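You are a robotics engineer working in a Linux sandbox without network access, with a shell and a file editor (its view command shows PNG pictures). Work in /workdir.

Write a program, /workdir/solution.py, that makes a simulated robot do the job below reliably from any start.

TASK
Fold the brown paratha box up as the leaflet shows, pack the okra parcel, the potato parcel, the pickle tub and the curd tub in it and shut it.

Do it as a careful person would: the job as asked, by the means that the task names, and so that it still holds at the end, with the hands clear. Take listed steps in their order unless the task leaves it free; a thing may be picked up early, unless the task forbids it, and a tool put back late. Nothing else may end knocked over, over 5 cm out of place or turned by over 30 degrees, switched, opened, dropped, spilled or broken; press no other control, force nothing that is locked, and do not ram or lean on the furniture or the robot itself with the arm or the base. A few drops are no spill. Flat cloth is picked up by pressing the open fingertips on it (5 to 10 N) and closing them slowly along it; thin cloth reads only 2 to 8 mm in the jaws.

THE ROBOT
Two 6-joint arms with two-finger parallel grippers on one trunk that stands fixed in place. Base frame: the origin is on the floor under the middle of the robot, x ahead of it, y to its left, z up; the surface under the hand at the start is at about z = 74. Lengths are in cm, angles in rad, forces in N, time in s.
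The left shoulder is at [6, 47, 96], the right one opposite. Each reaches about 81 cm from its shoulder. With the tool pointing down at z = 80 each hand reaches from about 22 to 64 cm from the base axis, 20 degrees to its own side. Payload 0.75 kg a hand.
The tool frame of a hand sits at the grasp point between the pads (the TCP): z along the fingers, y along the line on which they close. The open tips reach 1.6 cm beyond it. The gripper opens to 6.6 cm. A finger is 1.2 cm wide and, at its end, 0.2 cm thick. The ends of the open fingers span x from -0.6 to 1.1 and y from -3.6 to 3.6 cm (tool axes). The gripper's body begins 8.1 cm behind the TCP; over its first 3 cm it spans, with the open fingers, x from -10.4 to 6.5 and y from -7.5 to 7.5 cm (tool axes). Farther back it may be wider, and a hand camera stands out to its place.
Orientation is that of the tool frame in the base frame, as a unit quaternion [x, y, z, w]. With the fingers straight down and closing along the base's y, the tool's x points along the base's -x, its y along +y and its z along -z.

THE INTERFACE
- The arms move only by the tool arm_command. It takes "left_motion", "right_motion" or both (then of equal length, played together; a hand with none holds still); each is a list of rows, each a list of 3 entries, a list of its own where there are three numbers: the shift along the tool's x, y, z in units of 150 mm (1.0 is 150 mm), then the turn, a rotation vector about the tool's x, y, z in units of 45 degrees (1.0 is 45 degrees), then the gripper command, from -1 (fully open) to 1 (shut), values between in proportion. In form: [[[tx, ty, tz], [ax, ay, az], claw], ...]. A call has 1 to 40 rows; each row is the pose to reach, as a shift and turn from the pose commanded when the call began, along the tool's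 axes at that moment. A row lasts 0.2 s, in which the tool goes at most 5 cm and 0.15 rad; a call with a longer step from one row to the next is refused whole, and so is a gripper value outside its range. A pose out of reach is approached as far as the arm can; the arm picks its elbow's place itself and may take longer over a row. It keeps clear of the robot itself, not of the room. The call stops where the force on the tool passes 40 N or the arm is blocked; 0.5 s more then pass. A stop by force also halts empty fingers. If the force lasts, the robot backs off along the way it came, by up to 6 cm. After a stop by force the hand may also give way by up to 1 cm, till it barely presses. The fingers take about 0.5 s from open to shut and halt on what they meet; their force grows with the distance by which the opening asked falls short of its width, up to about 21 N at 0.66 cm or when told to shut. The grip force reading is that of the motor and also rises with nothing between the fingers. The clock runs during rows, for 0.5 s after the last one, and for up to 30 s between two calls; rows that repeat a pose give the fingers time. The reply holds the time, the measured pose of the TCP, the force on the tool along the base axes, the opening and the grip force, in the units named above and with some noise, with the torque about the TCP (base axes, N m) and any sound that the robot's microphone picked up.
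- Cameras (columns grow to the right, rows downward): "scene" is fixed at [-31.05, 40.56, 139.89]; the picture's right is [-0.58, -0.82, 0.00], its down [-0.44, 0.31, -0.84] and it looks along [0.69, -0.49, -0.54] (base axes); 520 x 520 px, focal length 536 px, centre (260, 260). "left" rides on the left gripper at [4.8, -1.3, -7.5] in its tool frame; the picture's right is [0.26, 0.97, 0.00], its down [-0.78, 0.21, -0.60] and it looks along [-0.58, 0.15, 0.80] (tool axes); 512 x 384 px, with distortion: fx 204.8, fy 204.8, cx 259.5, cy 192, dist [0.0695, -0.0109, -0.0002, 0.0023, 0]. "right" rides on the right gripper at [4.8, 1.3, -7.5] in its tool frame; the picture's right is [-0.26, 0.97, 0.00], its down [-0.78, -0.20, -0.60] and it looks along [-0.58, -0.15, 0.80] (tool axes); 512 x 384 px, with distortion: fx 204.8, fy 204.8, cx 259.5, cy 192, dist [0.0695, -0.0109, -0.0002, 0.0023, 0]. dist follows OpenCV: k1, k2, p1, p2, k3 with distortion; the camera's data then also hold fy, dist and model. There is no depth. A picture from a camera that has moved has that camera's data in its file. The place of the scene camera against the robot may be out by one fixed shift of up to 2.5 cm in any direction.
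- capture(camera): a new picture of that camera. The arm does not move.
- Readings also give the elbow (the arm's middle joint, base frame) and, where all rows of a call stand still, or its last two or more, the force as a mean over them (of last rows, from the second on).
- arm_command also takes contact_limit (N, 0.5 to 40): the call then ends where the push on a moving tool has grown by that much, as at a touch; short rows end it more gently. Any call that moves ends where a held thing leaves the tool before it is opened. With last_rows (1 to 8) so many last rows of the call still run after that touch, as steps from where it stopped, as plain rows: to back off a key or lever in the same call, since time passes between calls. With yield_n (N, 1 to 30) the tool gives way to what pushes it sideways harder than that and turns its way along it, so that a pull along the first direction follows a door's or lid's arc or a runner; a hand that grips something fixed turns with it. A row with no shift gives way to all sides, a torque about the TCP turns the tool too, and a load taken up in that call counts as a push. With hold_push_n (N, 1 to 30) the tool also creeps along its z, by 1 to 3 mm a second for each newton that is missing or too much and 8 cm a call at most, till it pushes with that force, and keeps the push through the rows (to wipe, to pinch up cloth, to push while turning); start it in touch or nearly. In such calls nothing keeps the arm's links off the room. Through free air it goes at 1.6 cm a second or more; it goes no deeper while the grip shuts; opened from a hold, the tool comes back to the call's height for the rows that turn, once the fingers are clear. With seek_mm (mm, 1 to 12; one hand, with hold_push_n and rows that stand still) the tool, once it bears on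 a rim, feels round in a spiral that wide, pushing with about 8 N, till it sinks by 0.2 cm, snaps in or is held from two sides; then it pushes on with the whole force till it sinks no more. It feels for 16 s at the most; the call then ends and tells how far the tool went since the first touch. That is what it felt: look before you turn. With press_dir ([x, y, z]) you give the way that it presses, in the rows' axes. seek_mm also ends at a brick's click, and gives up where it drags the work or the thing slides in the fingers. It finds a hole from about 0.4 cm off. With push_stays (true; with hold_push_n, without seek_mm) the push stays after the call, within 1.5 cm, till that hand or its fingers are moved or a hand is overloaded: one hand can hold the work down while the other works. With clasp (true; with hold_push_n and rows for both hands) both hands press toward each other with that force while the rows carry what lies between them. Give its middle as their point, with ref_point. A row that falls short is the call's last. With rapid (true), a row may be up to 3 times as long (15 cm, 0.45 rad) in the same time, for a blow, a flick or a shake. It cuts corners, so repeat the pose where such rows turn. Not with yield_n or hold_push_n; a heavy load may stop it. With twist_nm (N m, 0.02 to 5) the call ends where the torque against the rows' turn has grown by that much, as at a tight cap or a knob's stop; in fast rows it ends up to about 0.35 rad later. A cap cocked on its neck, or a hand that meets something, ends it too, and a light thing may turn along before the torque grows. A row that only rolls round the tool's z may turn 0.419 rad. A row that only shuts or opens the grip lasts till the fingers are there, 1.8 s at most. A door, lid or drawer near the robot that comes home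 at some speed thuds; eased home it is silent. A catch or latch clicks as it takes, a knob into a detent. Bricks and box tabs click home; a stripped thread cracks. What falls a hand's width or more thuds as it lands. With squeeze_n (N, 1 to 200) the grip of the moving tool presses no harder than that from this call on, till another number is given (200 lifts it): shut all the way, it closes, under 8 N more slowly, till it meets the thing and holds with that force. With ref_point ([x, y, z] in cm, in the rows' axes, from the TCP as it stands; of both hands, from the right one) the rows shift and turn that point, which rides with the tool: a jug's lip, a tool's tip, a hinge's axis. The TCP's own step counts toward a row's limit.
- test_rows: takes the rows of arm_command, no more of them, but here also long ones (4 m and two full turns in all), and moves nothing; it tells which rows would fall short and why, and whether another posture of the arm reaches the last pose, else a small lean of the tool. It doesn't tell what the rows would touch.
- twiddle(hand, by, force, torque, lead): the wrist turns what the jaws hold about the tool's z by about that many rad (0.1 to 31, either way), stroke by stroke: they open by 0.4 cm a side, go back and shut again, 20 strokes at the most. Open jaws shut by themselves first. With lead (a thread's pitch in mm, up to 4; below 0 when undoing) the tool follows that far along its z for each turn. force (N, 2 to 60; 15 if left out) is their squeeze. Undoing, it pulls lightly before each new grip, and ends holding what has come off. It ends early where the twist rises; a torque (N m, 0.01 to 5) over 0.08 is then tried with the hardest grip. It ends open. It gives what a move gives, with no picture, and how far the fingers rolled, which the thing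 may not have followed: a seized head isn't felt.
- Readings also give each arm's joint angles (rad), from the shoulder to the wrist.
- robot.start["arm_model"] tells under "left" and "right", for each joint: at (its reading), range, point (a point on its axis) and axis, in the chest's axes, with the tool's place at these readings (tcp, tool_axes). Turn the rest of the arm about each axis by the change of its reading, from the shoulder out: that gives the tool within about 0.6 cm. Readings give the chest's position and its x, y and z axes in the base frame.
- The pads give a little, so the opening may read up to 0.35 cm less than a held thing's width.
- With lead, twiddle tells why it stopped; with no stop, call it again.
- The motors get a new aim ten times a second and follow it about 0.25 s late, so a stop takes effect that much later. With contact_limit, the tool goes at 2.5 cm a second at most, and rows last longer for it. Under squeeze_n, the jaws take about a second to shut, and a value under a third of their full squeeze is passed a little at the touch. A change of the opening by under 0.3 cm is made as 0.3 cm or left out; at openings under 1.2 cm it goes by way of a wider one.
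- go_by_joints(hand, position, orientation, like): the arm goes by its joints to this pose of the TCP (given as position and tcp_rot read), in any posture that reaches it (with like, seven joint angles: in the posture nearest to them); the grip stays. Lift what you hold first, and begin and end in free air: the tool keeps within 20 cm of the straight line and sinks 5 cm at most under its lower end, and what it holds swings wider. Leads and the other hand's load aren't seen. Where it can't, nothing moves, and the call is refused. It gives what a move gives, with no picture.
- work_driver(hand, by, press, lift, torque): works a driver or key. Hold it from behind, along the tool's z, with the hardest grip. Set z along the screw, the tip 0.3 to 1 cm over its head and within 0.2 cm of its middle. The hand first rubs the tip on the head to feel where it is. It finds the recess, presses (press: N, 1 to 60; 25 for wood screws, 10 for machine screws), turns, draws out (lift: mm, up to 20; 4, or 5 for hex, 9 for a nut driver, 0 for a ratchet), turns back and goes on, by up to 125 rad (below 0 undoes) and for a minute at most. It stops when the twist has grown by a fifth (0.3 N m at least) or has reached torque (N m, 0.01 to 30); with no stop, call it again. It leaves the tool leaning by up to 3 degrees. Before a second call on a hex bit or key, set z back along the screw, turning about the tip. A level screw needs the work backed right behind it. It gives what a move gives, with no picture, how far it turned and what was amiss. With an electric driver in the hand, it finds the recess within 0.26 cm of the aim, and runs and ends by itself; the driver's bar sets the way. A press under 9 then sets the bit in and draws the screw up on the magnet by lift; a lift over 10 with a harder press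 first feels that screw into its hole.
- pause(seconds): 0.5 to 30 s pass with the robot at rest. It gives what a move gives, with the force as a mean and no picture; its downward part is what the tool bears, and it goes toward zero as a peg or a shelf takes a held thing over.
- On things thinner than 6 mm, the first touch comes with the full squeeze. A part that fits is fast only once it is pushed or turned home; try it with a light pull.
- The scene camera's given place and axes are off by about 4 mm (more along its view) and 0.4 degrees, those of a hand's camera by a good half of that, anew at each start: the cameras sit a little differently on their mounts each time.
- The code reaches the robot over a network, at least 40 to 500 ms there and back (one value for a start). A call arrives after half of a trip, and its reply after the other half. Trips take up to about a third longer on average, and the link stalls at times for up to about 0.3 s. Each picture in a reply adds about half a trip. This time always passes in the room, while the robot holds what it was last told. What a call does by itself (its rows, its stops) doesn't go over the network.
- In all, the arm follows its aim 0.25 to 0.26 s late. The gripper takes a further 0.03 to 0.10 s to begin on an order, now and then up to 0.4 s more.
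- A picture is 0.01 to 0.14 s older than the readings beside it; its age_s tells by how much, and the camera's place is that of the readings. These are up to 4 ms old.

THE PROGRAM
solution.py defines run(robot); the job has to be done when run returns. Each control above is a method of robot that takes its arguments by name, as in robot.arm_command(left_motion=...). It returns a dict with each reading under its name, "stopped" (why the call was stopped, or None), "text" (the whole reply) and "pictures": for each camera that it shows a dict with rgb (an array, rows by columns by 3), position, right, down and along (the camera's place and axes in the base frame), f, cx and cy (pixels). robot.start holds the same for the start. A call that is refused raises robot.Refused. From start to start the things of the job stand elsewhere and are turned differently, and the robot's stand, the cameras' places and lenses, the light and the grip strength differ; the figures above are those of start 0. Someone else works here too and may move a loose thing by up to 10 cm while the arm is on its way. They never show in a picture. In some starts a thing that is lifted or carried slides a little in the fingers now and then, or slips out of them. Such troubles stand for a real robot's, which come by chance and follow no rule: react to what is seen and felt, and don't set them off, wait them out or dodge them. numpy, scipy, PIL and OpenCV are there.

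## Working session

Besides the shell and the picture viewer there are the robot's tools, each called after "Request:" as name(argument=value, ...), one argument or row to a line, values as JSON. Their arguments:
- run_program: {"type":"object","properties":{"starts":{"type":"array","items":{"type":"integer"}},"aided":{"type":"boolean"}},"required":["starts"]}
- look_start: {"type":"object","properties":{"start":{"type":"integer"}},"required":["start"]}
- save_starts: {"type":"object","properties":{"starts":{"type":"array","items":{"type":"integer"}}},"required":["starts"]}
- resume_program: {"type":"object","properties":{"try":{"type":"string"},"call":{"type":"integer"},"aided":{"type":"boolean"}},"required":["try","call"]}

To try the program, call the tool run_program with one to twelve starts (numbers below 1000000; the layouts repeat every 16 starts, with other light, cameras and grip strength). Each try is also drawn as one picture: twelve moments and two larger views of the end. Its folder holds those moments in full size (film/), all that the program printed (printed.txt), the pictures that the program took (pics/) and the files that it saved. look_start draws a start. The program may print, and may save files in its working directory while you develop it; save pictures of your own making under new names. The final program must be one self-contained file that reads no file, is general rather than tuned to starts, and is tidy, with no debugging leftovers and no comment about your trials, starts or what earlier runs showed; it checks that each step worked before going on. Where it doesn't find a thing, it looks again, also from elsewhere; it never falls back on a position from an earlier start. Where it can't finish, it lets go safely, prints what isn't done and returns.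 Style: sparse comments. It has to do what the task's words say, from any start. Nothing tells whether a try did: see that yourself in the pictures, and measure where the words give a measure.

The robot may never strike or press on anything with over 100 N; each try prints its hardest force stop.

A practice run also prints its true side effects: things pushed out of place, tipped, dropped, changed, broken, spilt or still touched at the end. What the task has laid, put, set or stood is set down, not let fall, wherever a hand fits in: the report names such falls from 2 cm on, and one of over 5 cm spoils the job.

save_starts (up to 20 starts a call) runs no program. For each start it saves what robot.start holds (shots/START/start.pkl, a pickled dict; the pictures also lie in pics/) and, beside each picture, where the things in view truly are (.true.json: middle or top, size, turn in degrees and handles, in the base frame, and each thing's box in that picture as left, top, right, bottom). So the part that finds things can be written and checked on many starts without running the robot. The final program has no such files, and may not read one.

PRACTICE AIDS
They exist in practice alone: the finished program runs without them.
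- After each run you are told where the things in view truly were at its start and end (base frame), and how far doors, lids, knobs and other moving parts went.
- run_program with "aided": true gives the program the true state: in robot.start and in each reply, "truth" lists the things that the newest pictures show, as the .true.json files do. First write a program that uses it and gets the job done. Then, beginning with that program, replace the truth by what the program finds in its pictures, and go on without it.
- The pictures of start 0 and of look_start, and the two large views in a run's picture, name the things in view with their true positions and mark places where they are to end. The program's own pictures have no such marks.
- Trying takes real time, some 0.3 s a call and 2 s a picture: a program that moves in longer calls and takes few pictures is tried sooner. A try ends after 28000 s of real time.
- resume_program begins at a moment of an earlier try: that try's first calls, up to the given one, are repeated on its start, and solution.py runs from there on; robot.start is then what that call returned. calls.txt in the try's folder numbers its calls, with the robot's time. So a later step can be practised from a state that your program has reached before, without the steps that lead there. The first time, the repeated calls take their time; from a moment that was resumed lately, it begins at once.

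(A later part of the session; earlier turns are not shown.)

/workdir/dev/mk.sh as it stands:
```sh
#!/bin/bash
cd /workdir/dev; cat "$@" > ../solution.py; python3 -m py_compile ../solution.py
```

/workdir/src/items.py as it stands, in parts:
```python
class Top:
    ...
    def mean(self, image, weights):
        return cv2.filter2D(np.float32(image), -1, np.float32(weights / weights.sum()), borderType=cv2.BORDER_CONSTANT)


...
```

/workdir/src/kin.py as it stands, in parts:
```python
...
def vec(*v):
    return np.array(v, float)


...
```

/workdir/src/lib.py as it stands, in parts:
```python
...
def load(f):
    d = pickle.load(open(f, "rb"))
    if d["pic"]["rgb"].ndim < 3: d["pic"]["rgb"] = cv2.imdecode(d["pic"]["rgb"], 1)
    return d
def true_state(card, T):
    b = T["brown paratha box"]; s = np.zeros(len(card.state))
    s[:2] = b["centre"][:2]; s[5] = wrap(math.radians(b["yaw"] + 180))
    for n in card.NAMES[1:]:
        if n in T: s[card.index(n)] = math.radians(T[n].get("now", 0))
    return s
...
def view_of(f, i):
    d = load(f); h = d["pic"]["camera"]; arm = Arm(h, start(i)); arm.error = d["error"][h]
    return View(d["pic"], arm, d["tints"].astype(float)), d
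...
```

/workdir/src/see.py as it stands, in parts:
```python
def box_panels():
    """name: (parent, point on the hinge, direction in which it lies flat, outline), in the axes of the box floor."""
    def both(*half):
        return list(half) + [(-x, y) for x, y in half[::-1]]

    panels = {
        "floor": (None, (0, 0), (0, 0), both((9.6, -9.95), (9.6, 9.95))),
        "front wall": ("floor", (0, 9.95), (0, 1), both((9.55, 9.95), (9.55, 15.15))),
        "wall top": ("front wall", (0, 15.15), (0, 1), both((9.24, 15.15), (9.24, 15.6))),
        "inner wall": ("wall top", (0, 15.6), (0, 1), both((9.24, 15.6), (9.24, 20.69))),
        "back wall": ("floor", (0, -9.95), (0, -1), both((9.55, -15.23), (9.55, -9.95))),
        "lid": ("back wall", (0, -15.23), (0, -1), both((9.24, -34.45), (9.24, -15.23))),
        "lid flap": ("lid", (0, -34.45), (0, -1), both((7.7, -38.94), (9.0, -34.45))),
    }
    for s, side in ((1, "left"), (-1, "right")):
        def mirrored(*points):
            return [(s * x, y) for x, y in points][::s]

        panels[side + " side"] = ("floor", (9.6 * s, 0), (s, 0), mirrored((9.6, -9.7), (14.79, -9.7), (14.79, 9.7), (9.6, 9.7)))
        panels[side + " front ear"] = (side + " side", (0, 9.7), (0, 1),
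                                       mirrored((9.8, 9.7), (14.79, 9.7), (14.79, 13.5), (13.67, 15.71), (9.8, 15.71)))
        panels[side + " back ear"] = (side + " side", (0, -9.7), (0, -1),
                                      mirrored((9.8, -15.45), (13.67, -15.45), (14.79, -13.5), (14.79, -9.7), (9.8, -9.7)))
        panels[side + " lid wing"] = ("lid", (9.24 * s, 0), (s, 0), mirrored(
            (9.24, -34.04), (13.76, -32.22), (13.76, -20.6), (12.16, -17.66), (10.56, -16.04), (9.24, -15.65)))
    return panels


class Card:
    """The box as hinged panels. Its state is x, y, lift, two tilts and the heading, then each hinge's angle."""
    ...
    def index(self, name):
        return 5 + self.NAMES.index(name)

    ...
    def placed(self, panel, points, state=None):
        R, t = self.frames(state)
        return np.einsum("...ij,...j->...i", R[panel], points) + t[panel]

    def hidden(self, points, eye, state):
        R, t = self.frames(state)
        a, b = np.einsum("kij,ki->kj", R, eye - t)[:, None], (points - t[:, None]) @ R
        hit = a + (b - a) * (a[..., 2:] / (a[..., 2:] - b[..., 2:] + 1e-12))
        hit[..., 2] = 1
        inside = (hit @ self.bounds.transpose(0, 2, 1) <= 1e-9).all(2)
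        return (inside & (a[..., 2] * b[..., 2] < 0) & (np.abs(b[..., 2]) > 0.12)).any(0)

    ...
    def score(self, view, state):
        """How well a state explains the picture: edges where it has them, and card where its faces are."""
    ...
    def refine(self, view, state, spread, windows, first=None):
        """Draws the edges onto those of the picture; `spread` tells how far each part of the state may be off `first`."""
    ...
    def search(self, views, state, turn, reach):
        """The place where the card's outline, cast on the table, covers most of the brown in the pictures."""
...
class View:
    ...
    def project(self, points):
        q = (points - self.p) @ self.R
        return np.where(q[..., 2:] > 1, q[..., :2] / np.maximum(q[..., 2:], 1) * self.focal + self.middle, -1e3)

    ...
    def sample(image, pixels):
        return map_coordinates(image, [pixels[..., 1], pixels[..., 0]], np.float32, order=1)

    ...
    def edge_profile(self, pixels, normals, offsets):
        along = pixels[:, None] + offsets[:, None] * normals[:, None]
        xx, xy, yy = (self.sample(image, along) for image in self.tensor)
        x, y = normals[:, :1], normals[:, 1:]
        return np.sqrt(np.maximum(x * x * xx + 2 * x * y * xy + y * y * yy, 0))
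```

```bash
cd /workdir/src; cat > b0.py <<'EOF'
"""builds a bench of pictures with refined true states"""
from lib import *
out=[]
for d in sorted(glob.glob("/workdir/runs/06[45]_start*")):
    i=int(d.split("start")[1]); L=open(d+"/log.txt").read()
    sees={int(m) for m in re.findall(r"^SEE (\d+) [lr] share",L,re.M)}
    cks=[int(m) for m in re.findall(r"^CK \d+ call (\d+)",L,re.M)]
    for f in sorted(glob.glob(d+"/p*.pkl")):
        n=int(f[-8:-4])
        if n not in sees: continue
        D=load(f); T=D["truth"]; b=T["brown paratha box"]
        if b["tilt"]>1.5 or n-b["call"]>1 or abs(b["centre"][2]-74.1)>0.15: continue
        c=Card(); s=true_state(c,T)
        if np.abs((s-D["state"])[:2]).max()>6: continue
        out.append((f,i,sum(n>k for k in cks)))
print(len(out),np.bincount([o[2] for o in out])); pickle.dump(out,open("bench.pkl","wb"))
EOF
python3 b0.py; cat > b1.py <<'EOF'
"""discriminative power of the score, hinge by hinge"""
from lib import *
from multiprocessing import Pool
import collections
B=pickle.load(open("bench.pkl","rb"))[::int(sys.argv[1])]
RANGE={"side":(0,111),"ear":(-28,120),"wing":(0,111),"flap":(0,111),"front wall":(0,70),"inner wall":(0,111),"back wall":(0,96),"lid":(-20,99)}
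def one(a):
    f,i,step=a; v,d=view_of(f,i); c=Card(); s=true_state(c,d["truth"]); n=int(f[-8:-4])
    s=c.refine(v,s,np.r_[3,3,0,0,0,0.2,np.zeros(len(c.hinges))],(7,4,3,2))[0]; out=[]
    names=list(d["unsure"]) if len(sys.argv)<3 else [k for k in c.NAMES if re.search(sys.argv[2],k)]
    for name in names:
        if name in d["locked"] or name not in d["truth"] or d["truth"][name]["call"]!=n: continue
        lo,hi=next(r for k,r in RANGE.items() if name.endswith(k)); true=math.degrees(s[c.index(name)])
        A=np.arange(lo,hi+1,3.0); S=[]
        for x in A:
            t=s.copy(); t[c.index(name)]=math.radians(x); S.append(c.score(v,t))
        S=np.array(S); near=np.abs(A-true)<=7; far=np.abs(A-true)>12
        if near.any(): out.append((name,f[-27:-4].split("/",1)[-1] if 0 else "%d:%d:%d"%(int(f.split("/")[-2][:3]),i,n),round(true),int(A[far][S[far].argmax()]),S[near].max()-S[far].max()))
    return out
t=time.time()
with Pool(2) as p: R=sum(p.map(one,B),[])
G=collections.defaultdict(list)
for r in R: G[re.sub("left |right ","",r[0])].append(r)
for k,v in G.items():
    m=np.array([r[-1] for r in v]); print(k,len(v),"wrong %d weak %d"%((m<0).sum(),((m>=0)&(m<8)).sum()),"median %.0f"%np.median(m)," ".join("%s %s %d>%d %.0f;"%(r[1],r[0][0],*r[2:]) for r in sorted(v,key=lambda r:r[-1])[:5]))
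print("%.0f s"%(time.time()-t))
EOF
python3 b1.py 1
```

```text
861 [  0 173 126  76  48 122 189  27  39  14  47]multiprocessing.pool.RemoteTraceback: 
"""
Traceback (most recent call last):
  File "/workdir/src/b1.py", line 10, in one
    names=list(d["unsure"]) if len(sys.argv)<3 else [k for k in c.NAMES if re.search(sys.argv[2],k)]
               ~^^^^^^^^^^
KeyError: 'unsure'
"""

The above exception was the direct cause of the following exception:

Traceback (most recent call last):
  File "/workdir/src/b1.py", line 21, in <module>
    with Pool(2) as p: R=sum(p.map(one,B),[])
                             ~~~~~^^^^^^^
KeyError: 'unsure'
```

```bash
cd /workdir/src; sed -i 's/06\[45\]_start/065_start/' b0.py; python3 b0.py; OMP_NUM_THREADS=1 python3 b1.py 1
```

```text
794 [  0 165 114  72  43 110 168  24  37  14  47]
side 177 wrong 5 weak 33 median 53 65:6:100 l 21>36 -32; 65:6:566 r 83>102 -2; 65:4:83 l 35>75 -2; 65:13:86 l 40>69 -1; 65:13:113 l 29>54 -0;
front ear 44 wrong 4 weak 6 median 25 65:8:223 r -34>14 -2; 65:7:171 r -18>14 -0; 65:6:100 l 0>62 -0; 65:11:178 r -12>11 -0; 65:0:176 r -9>-28 0;
back ear 77 wrong 1 weak 17 median 27 65:11:102 l -3>-16 -2; 65:10:89 l -11>-28 0; 65:10:697 l 64>-28 0; 65:10:697 r 69>-28 0; 65:11:178 r -12>-28 0;
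inner wall 55 wrong 0 weak 2 median 25 65:5:267 i 12>0 5; 65:13:348 i 14>0 7; 65:11:257 i 16>3 8; 65:10:236 i 16>3 9; 65:3:336 i 0>12 9;
front wall 71 wrong 0 weak 15 median 139 65:10:428 f 47>0 0; 65:11:385 f 49>0 0; 65:11:414 f 50>0 0; 65:13:484 f 51>0 0; 65:13:504 f 49>0 0;
lid wing 73 wrong 25 weak 26 median 2 65:4:597 l 1>57 -29; 65:4:507 l 0>36 -23; 65:4:652 l 1>60 -18; 65:3:687 l 1>30 -16; 65:4:563 l 1>60 -16;
lid flap 40 wrong 4 weak 13 median 11 65:4:720 l 1>81 -9; 65:10:561 l 0>15 -1; 65:5:570 l 0>12 -1; 65:0:557 l 14>0 -0; 65:0:540 l 0>15 0;
back wall 51 wrong 2 weak 3 median 342 65:4:757 b 0>30 -3; 65:10:1037 b 0>15 -3; 65:10:761 b 0>15 0; 65:2:836 b 0>12 0; 65:5:818 b 0>15 0;
lid 18 wrong 0 weak 0 median 153 65:3:935 l 0>25 57; 65:3:959 l 0>25 79; 65:3:933 l 0>19 84; 65:3:957 l 0>19 85; 65:4:722 l 0>-14 103;
39 s
```

```bash
cd /workdir/src; cat > b2.py <<'EOF'
from lib import *
B=pickle.load(open("bench.pkl","rb"))[::3]; R=[]
for f,i,step in B:
    v,d=view_of(f,i); c=Card(); s=true_state(c,d["truth"]); n=int(f[-8:-4])
    s=c.refine(v,s,np.r_[3,3,0,0,0,0.2,np.zeros(len(c.hinges))],(7,4,3,2))[0]
    P=c.placed(c.edge_panel,c.edge,s); px=v.project(P); al=v.project(c.placed(c.edge_panel,c.edge+0.5*c.tangent,s))-px; ln=np.linalg.norm(al,axis=1)+1e-9; nn=al[:,::-1]*(1,-1)/ln[:,None]
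    seen=(v.sample(v.clear,px)>0.5)&c.creased; seen[seen]=~c.hidden(P[seen],v.p,s)
    for k in set(c.edge_panel[seen]):
        m=seen&(c.edge_panel==k); name=c.NAMES[k]
        if m.sum()<6 or d["truth"].get(name,{}).get("call")!=n or name=="wall top": continue
        prof=v.sample(v.colours[0],px[m,None]+np.array([-5,-3,0,3,5])[:,None]*nn[m,None])
        R.append((k,abs(math.degrees(s[5+k])),np.abs(np.median(prof[:,:2].mean(1)-prof[:,3:].mean(1))),np.median(np.abs(prof[:,:2].mean(1)-prof[:,3:].mean(1))),np.median(v.edge_profile(px[m],nn[m],vec(-1.2,0,1.2)).max(1))))
R=np.array(R)
for lo,hi in ((0,3),(3,10),(10,18),(18,28),(28,45),(45,70),(70,120)):
    m=(R[:,1]>=lo)&(R[:,1]<hi); print(lo,hi,m.sum(),*[np.percentile(R[m,j],(5,25,50,75,95)).round(3).tolist() for j in (2,3,4)])
EOF
python3 b2.py
```

```text
0 3 575 [0.002, 0.012, 0.029, 0.053, 0.102] [0.011, 0.022, 0.039, 0.068, 0.139] [0.015, 0.019, 0.024, 0.029, 0.047]
3 10 32 [0.008, 0.023, 0.059, 0.085, 0.225] [0.015, 0.033, 0.064, 0.112, 0.273] [0.018, 0.02, 0.026, 0.046, 0.098]
10 18 16 [0.006, 0.036, 0.056, 0.082, 0.191] [0.013, 0.052, 0.073, 0.113, 0.251] [0.017, 0.022, 0.033, 0.041, 0.134]
18 28 35 [0.001, 0.037, 0.061, 0.128, 0.207] [0.017, 0.052, 0.093, 0.145, 0.209] [0.028, 0.032, 0.037, 0.048, 0.075]
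28 45 31 [0.013, 0.025, 0.113, 0.174, 0.261] [0.019, 0.038, 0.113, 0.174, 0.261] [0.029, 0.033, 0.04, 0.053, 0.079]
45 70 178 [0.021, 0.065, 0.164, 0.279, 0.461] [0.03, 0.074, 0.169, 0.279, 0.461] [0.037, 0.048, 0.083, 0.132, 0.178]
70 120 493 [0.021, 0.088, 0.179, 0.306, 0.661] [0.041, 0.09, 0.179, 0.306, 0.661] [0.043, 0.063, 0.088, 0.144, 0.218]
```

```bash
cd /workdir; ls; wc -l src/*.py; cat src/go.sh; cat src/mk.sh 2>/dev/null || cat mk.sh; nproc; free -g
```

```text
__pycache__
dev
pics
runs
shots
solution.py
src
start0
v
    16 src/b0.py
    26 src/b1.py
    15 src/b2.py
    13 src/c1.py
   150 src/dbg.py
   101 src/eyes.py
     8 src/f1.py
     9 src/f2.py
    28 src/f3.py
    29 src/f4.py
    28 src/f5.py
    23 src/f6.py
    23 src/folds.py
   111 src/items.py
    56 src/job.py
   157 src/kin.py
    21 src/lg.py
    38 src/lib.py
   241 src/pack.py
    16 src/ph.py
   155 src/rig.py
    33 src/room.py
   292 src/see.py
   271 src/shop.py
    20 src/t1.py
    34 src/t10.py
    74 src/t11.py
     7 src/t12.py
     8 src/t13.py
     9 src/t14.py
    12 src/t2.py
    26 src/t3.py
    21 src/t4.py
    13 src/t5.py
    23 src/t6.py
    25 src/t7.py
    25 src/t8.py
    10 src/t9.py
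   387 src/works.py
  2554 total
#!/bin/bash
# go.sh [last step] [resume glob]
cd /workdir/src
printf 'def run(robot):\n    drive(robot, %s, "%s")\n' "${1:-99}" "$2" > /tmp/runner.py
./mk.sh $(ls kin.py rig.py see.py eyes.py room.py shop.py works.py items.py pack.py job.py -U 2>/dev/null) dbg.py /tmp/runner.py
#!/bin/bash
cd /workdir/src; cat "$@" > ../solution.py; python3 -m py_compile ../solution.py
2
               total        used        free      shared  buff/cache   available
Mem:               3           0           3           0           0           3
Swap:              0           0           0
```

```bash
cd /workdir/src; cat kin.py rig.py
```

```text
import copy
import itertools
import math
import re

import cv2
import numpy as np
from scipy.ndimage import distance_transform_edt, map_coordinates
from scipy.optimize import least_squares
from scipy.spatial.transform import Rotation

cv2.setNumThreads(1)

HANDS = ("left", "right")
UP = np.array([0.0, 0.0, 1.0])
TABLE = 74.0
TRUNK = 17.4
FULL_GAP = 6.6


def vec(*v):
    return np.array(v, float)


def unit(v):
    v = np.asarray(v, float)
    return v / np.linalg.norm(v)


def rot(v):
    return cv2.Rodrigues(np.asarray(v, float).reshape(3, 1))[0]


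def rotvec(R):
    return Rotation.from_matrix(R).as_rotvec()


def rot_about(k, a):
    i, j = (k + 1) % 3, (k + 2) % 3
    R, c, s = np.zeros(np.shape(a) + (3, 3)), np.cos(a), np.sin(a)
    R[..., i, i], R[..., j, j], R[..., j, i], R[..., i, j], R[..., k, k] = c, c, s, -s, 1
    return R


def rot_y(a):
    return rot_about(1, a)


def rot_z(a):
    return rot_about(2, a)


def polar(degrees):
    return vec(math.cos(math.radians(degrees)), math.sin(math.radians(degrees)))


def wrap(a):
    return (a + math.pi) % (2 * math.pi) - math.pi


def axes(z, y):
    """Tool orientation with the fingers along z, closing as nearly as possible along y."""
    z = unit(z)
    y = unit(np.asarray(y, float) - z * np.dot(y, z))
    return np.column_stack([np.cross(y, z), y, z])


DOWN = axes(-UP, (0, 1, 0))


class Arm:
    """Kinematics of one arm; `error` holds joint offsets, base turn and shift, camera turn and shift."""

    USED = [0, 1, 3, 4, 5, 6]
    STIFFNESS = np.array([7000.0, 24000.0, 20000.0, 12000.0, 16000.0, 3000.0])
    BODY = np.array([(x, y, z) for x, y in ((-10.4, 0), (6.5, 0), (2.5, 7.5), (2.5, -7.5), (-2.5, 7.5), (-2.5, -7.5))
                     for z in (-8.1, -12)])

    def __init__(self, hand, start):
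        model = start["arm_model"][hand]
        points = np.array(model["point"])
        self.sign = -1.0 if hand == "left" else 1.0
        self.shoulder = points[1] + np.round(start["chest position"], 1)
        self.upper = np.linalg.norm(points[3] - points[1])
        self.fore = np.linalg.norm(points[5] - points[3])
        self.hand = np.linalg.norm(np.array(model["tcp"]) - points[5])
        elbow = points[3] - points[1]
        heading = self.sign * model["at"][0]
        reach = elbow[0] * math.cos(heading) + elbow[1] * math.sin(heading)
        self.crank = math.atan2(reach, elbow[2]) - model["at"][1]
        self.range = np.array(model["range"])[self.USED]
        self.error = np.zeros(18)

    def forward(self, q):
        turn = rot_z(self.sign * q[0])
        elbow = self.shoulder + turn @ rot_y(q[1] + self.crank)[:, 2] * self.upper
        fore = turn @ rot_y(q[1] + q[2])
        R = fore @ rot_z(self.sign * q[3]) @ rot_y(q[4]) @ rot_z(self.sign * q[5])
        return elbow + fore[:, 2] * self.fore + R[:, 2] * self.hand, R

    def inverse(self, p, R, near=None):
        """Joint angles with the elbow up, and the reach that is left over."""
        d = p - R[..., 2] * self.hand - self.shoulder
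        heading, slope = np.arctan2(d[..., 1], d[..., 0]), np.arctan2(np.hypot(d[..., 0], d[..., 1]), d[..., 2])
        spare = self.upper + self.fore - np.linalg.norm(d, axis=-1)
        far = self.upper + self.fore - np.maximum(spare, 0.15)
        inner = [np.arccos(np.clip((a * a + far * far - b * b) / (2 * a * far), -1, 1))
                 for a, b in ((self.upper, self.fore), (self.fore, self.upper))]
        lift, fore = slope - inner[0] - self.crank, slope + inner[1]
        W = (rot_z(heading) @ rot_y(fore)).swapaxes(-1, -2) @ R
        roll, spin = np.arctan2(W[..., 1, 2], W[..., 0, 2]), np.arctan2(W[..., 2, 1], -W[..., 2, 0])
        bend = np.arccos(np.clip(W[..., 2, 2], -1, 1))
        q = np.stack([self.sign * heading, lift, fore - lift, self.sign * roll, bend, self.sign * spin], -1)
        if near is not None:
            flipped = np.r_[q[:3], q[3] + math.pi, -bend, q[5] + math.pi]
            q = min((near + wrap(o - near) for o in (q, flipped)), key=lambda o: np.abs(o - near).sum())
        return q, spare

    def give(self, q, force, at):
        """How far the soft joints must be driven past q to push with this force at a point of the tool."""
        p, R = self.forward(q)
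        moved = [self.forward(q + d) for d in 1e-5 * np.eye(6)]
        return np.array([force @ (p1 - p + (R1 - R) @ at) for p1, R1 in moved]) / 1e-5 / self.STIFFNESS

    def true_pose(self, q, error=None):
        e = self.error if error is None else error
        p, R = self.forward(q + e[:6])
        base = rot(e[6:9])
        return self.shoulder + base @ (p - self.shoulder) + e[9:12], base @ R

    def joints_for(self, p, R, near=None):
        e = self.error
        base = rot(e[6:9])
        q, spare = self.inverse(self.shoulder + (p - e[9:12] - self.shoulder) @ base, base.T @ R,
                                None if near is None else near + e[:6])
        return q - e[:6], spare

    def off_trunk(self, p, R):
        return p[..., 0] + (R[..., 0, :] @ self.BODY.T).min(-1) - TRUNK - 0.8

    def slack(self, p, R):
        """By about how many cm a pose is clear of the limits of the arm; takes arrays of poses too."""
        q, spare = self.joints_for(p, R)
        limits = 14 * np.minimum(q - self.range[:, 0], self.range[:, 1] - q).min(-1) - 0.2
        wrist = 12 * np.minimum(q[..., 4] - 0.3, 2.0 - np.abs(q[..., 3]))
        return np.minimum.reduce([spare - 0.3, limits, wrist, self.off_trunk(p, R)])

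    def corrected(self, q, p, R, error=None):
        """The true place of a frame on the gripper that reads as (p, R) at joint angles q."""
        p0, R0 = self.forward(q)
        p1, R1 = self.true_pose(q, error)
        return p1 + R1 @ R0.T @ (p - p0), R1 @ R0.T @ R

    def camera(self, q, p, R, error=None):
        e = self.error if error is None else error
        p, R = self.corrected(q, p, R, e)
        return p + R @ e[15:18], R @ rot(e[12:15])


class Trouble(Exception):
    """A step of the job did not work."""


class Rig:
    """Moves the hands along paths given as true poses in the base frame."""

    FRICTION = np.array([0.004, 0.010, 0.009, 0.006, 0.009, 0.007])
    LEVER = np.array([45.0, 45.0, 35.0, 15.0, 25.0, 8.0])

    def __init__(self, robot):
        self.robot = robot
        self.reading, self.clicks = robot.start, 0
        self.arms = {hand: Arm(hand, robot.start) for hand in HANDS}
        self.opening = {hand: self.gap(hand) for hand in HANDS}
        self.aim, self.target, self.lead, self.load, self.sag = {}, {}, {}, {}, {}
        for hand in HANDS:
            self.give_up(hand)

    def give_up(self, hand):
        """The robot has dropped its aim and holds the hand where it is."""
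        self.aim[hand], self.target[hand] = self.read_pose(hand), self.joints(hand)
        self.lead[hand], self.load[hand], self.sag[hand] = np.zeros((3, 6))

    def joints(self, hand):
        return np.array(self.reading[hand + "_joint angles"])[Arm.USED]

    def read_pose(self, hand):
        return np.array(self.reading[hand + "_position"]), self.arms[hand].forward(self.joints(hand))[1]

    def pose(self, hand):
        return self.arms[hand].corrected(self.joints(hand), *self.read_pose(hand))

    def goal(self, hand):
        return self.arms[hand].true_pose(self.target[hand])

    def gap(self, hand):
        return self.reading[hand + "_finger_gap"]

    def squeeze(self, hand):
        return self.reading[hand + "_finger_force"]

    def force(self, hand):
        return np.array(self.reading[hand + "_ft_force"])

    def look(self, camera):
        picture = dict(self.robot.capture(camera=camera)["pictures"][camera])
        picture["camera"] = camera
        if camera in HANDS:
            picture["joints"], picture["gap"] = self.joints(camera), self.gap(camera)
        return picture

    def last(self, hand, rows):
        return rows[-1] if rows else (self.target[hand], self.opening[hand], self.load[hand])

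    def rows(self, hand, ways, step=3.5, turn=0.09, push=None, at=(0.4, 0, 1.55), after=()):
        """Joint angles, openings and loads, row by row, through (position, orientation[, opening]) waypoints."""
        arm, (q, gap, load), out = self.arms[hand], self.last(hand, after), list(after)
        p, R = arm.true_pose(q)
        for number, way in enumerate(ways):
            p1, R1 = np.asarray(way[0], float), way[1]
            gap1 = way[2] if len(way) > 2 else gap
            w = rotvec(R.T @ R1)
            n = max(1, math.ceil(max(np.linalg.norm(p1 - p) / step, np.linalg.norm(w) / turn) - 1e-6))
            for k in range(1, n + 1):
                q = arm.joints_for(p + (p1 - p) * k / n, R @ rot(w * k / n), q)[0]
                wanted = np.zeros(6) if push is None else arm.give(q, push, np.asarray(at, float))
                load = load + (wanted - load) / (1 if number else n - k + 1)
                out.append((q, gap + (gap1 - gap) * k / n, load))
            p, R, gap = p1, R1, gap1
        return out

    def play(self, hand, rows, carrying=False, **options):
        """Sends rows, led a little to make up for the joints' friction; tells if they all ran."""
        arm = self.arms[hand]
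        while rows:
            (p0, R0), motion, passed = self.aim[hand], [], []
            p, R = p0, R0
            for number, (q, gap, load) in enumerate(rows):
                lead = np.clip(self.lead[hand] + 2 * (q - self.target[hand]), -self.FRICTION, self.FRICTION)
                p1, R1 = arm.forward(q + load + lead + self.sag[hand])
                w = rotvec(R.T @ R1)
                n = 1 + int(max(np.linalg.norm(p1 - p) / 4.9, np.linalg.norm(w) / 0.145))
                if len(motion) + n > 40:
                    break
                claw = 1.0 if gap <= 0 else float(np.clip((3.3 - gap) / 3.39, -1, 1))
                for s in np.arange(1, n + 1) / n:
                    motion.append([(R0.T @ (p + s * (p1 - p) - p0) / 15).tolist(),
                                   (rotvec(R0.T @ R @ rot(s * w)) * 4 / math.pi).tolist(), claw])
                    passed.append(number + 1)
                p, R = self.aim[hand] = p1, R1
                self.target[hand], self.opening[hand], self.load[hand], self.lead[hand] = q, gap, load, lead
            self.reading = self.robot.arm_command(**{hand + "_motion": motion}, **options)
            self.clicks += "".join(re.findall(r"heard:.*", self.reading["text"])).count("click")
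            let_go = re.search(r"stopped in row (\d+).*held thing left", self.reading["text"])
            if let_go and not carrying:
                self.aim[hand] = self.read_pose(hand)
                rows = rows[passed[int(let_go[1]) - 1] - 1:]
            elif self.reading["stopped"] or hand + " hand out of reach" in self.reading["text"]:
                self.give_up(hand)
                return False
            else:
                rows = rows[passed[-1]:]
        return True

    def move(self, hand, *ways, step=3.5, turn=0.09, push=None, at=(0.4, 0, 1.55), **options):
        return self.play(hand, self.rows(hand, ways, step, turn, push, at), **options)

    def grip(self, hand, gap, **options):
        return self.play(hand, [(self.target[hand], gap, self.load[hand])] * 3, **options)

    def go(self, hand, *ways, within=0.15, **options):
        """A move through free air that works off what friction and sag leave between the hand and its target."""
        if not self.move(hand, *ways, **options):
            return False
        for _ in range(3):
            p, R = self.pose(hand)
            if np.linalg.norm(p - ways[-1][0]) + 8 * np.linalg.norm(rotvec(R.T @ ways[-1][1])) < 2 * within:
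                break
            lack = self.target[hand] - self.joints(hand)
            lack = np.clip(lack, -0.03, 0.03) * (np.abs(lack) > 0.4 * within / self.LEVER)
            self.lead[hand] = np.where(lack * self.lead[hand] < 0, 0.5 * np.sign(lack) * self.FRICTION, self.lead[hand])
            self.sag[hand] = self.sag[hand] + lack
            if not self.play(hand, [(self.target[hand], self.opening[hand], self.load[hand])]):
                return False
        return True

    def joint_rows(self, hand, p, R, gap, after=()):
        """A way through free air by the joints, which keeps the wrist from winding up; never lower than its ends."""
        arm, q0, rows = self.arms[hand], self.last(hand, after)[0], list(after)
        q1 = arm.joints_for(np.asarray(p, float), R)[0]
        poses = [arm.forward(q0 + s * (q1 - q0)) for s in np.linspace(0, 1, 21)]
        n = math.ceil(20 * max(max(np.linalg.norm(b[0] - a[0]) / 4.2, np.linalg.norm(rotvec(a[1].T @ b[1])) / 0.12)
                               for a, b in zip(poses, poses[1:])) + 1e-6)
        low = min(poses[0][0][2], poses[-1][0][2])
        near = min(arm.off_trunk(*poses[0]), arm.off_trunk(*poses[-1]), 1)
        for k in range(1, n + 1):
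            q = q0 + k / n * (q1 - q0)
            p, R = arm.forward(q)
            aside = np.maximum(vec(near - arm.off_trunk(p, R), 0, low - p[2]), 0)
            rows.append((arm.inverse(p + aside, R, q)[0], gap, np.zeros(6)))
        return rows

    def fly(self, hand, p, R, gap=FULL_GAP, over=0.0, **options):
        """Rises to the height `over`, travels and comes down again."""
        p0, R0 = self.goal(hand)
        rows = self.rows(hand, [(vec(*p0[:2], over), R0)] if p0[2] < over - 0.5 else [])
        rows = self.joint_rows(hand, vec(*p[:2], max(over, p[2])), R, gap, rows)
        return self.play(hand, self.rows(hand, [(p, R)] if p[2] < over else [], after=rows), **options)

    def park(self, hand, over=0.0):
        place = vec(30, 38 if hand == "left" else -52, 102)
        return np.linalg.norm(self.goal(hand)[0] - place) < 2 or self.fly(hand, place, DOWN, over=over)
```

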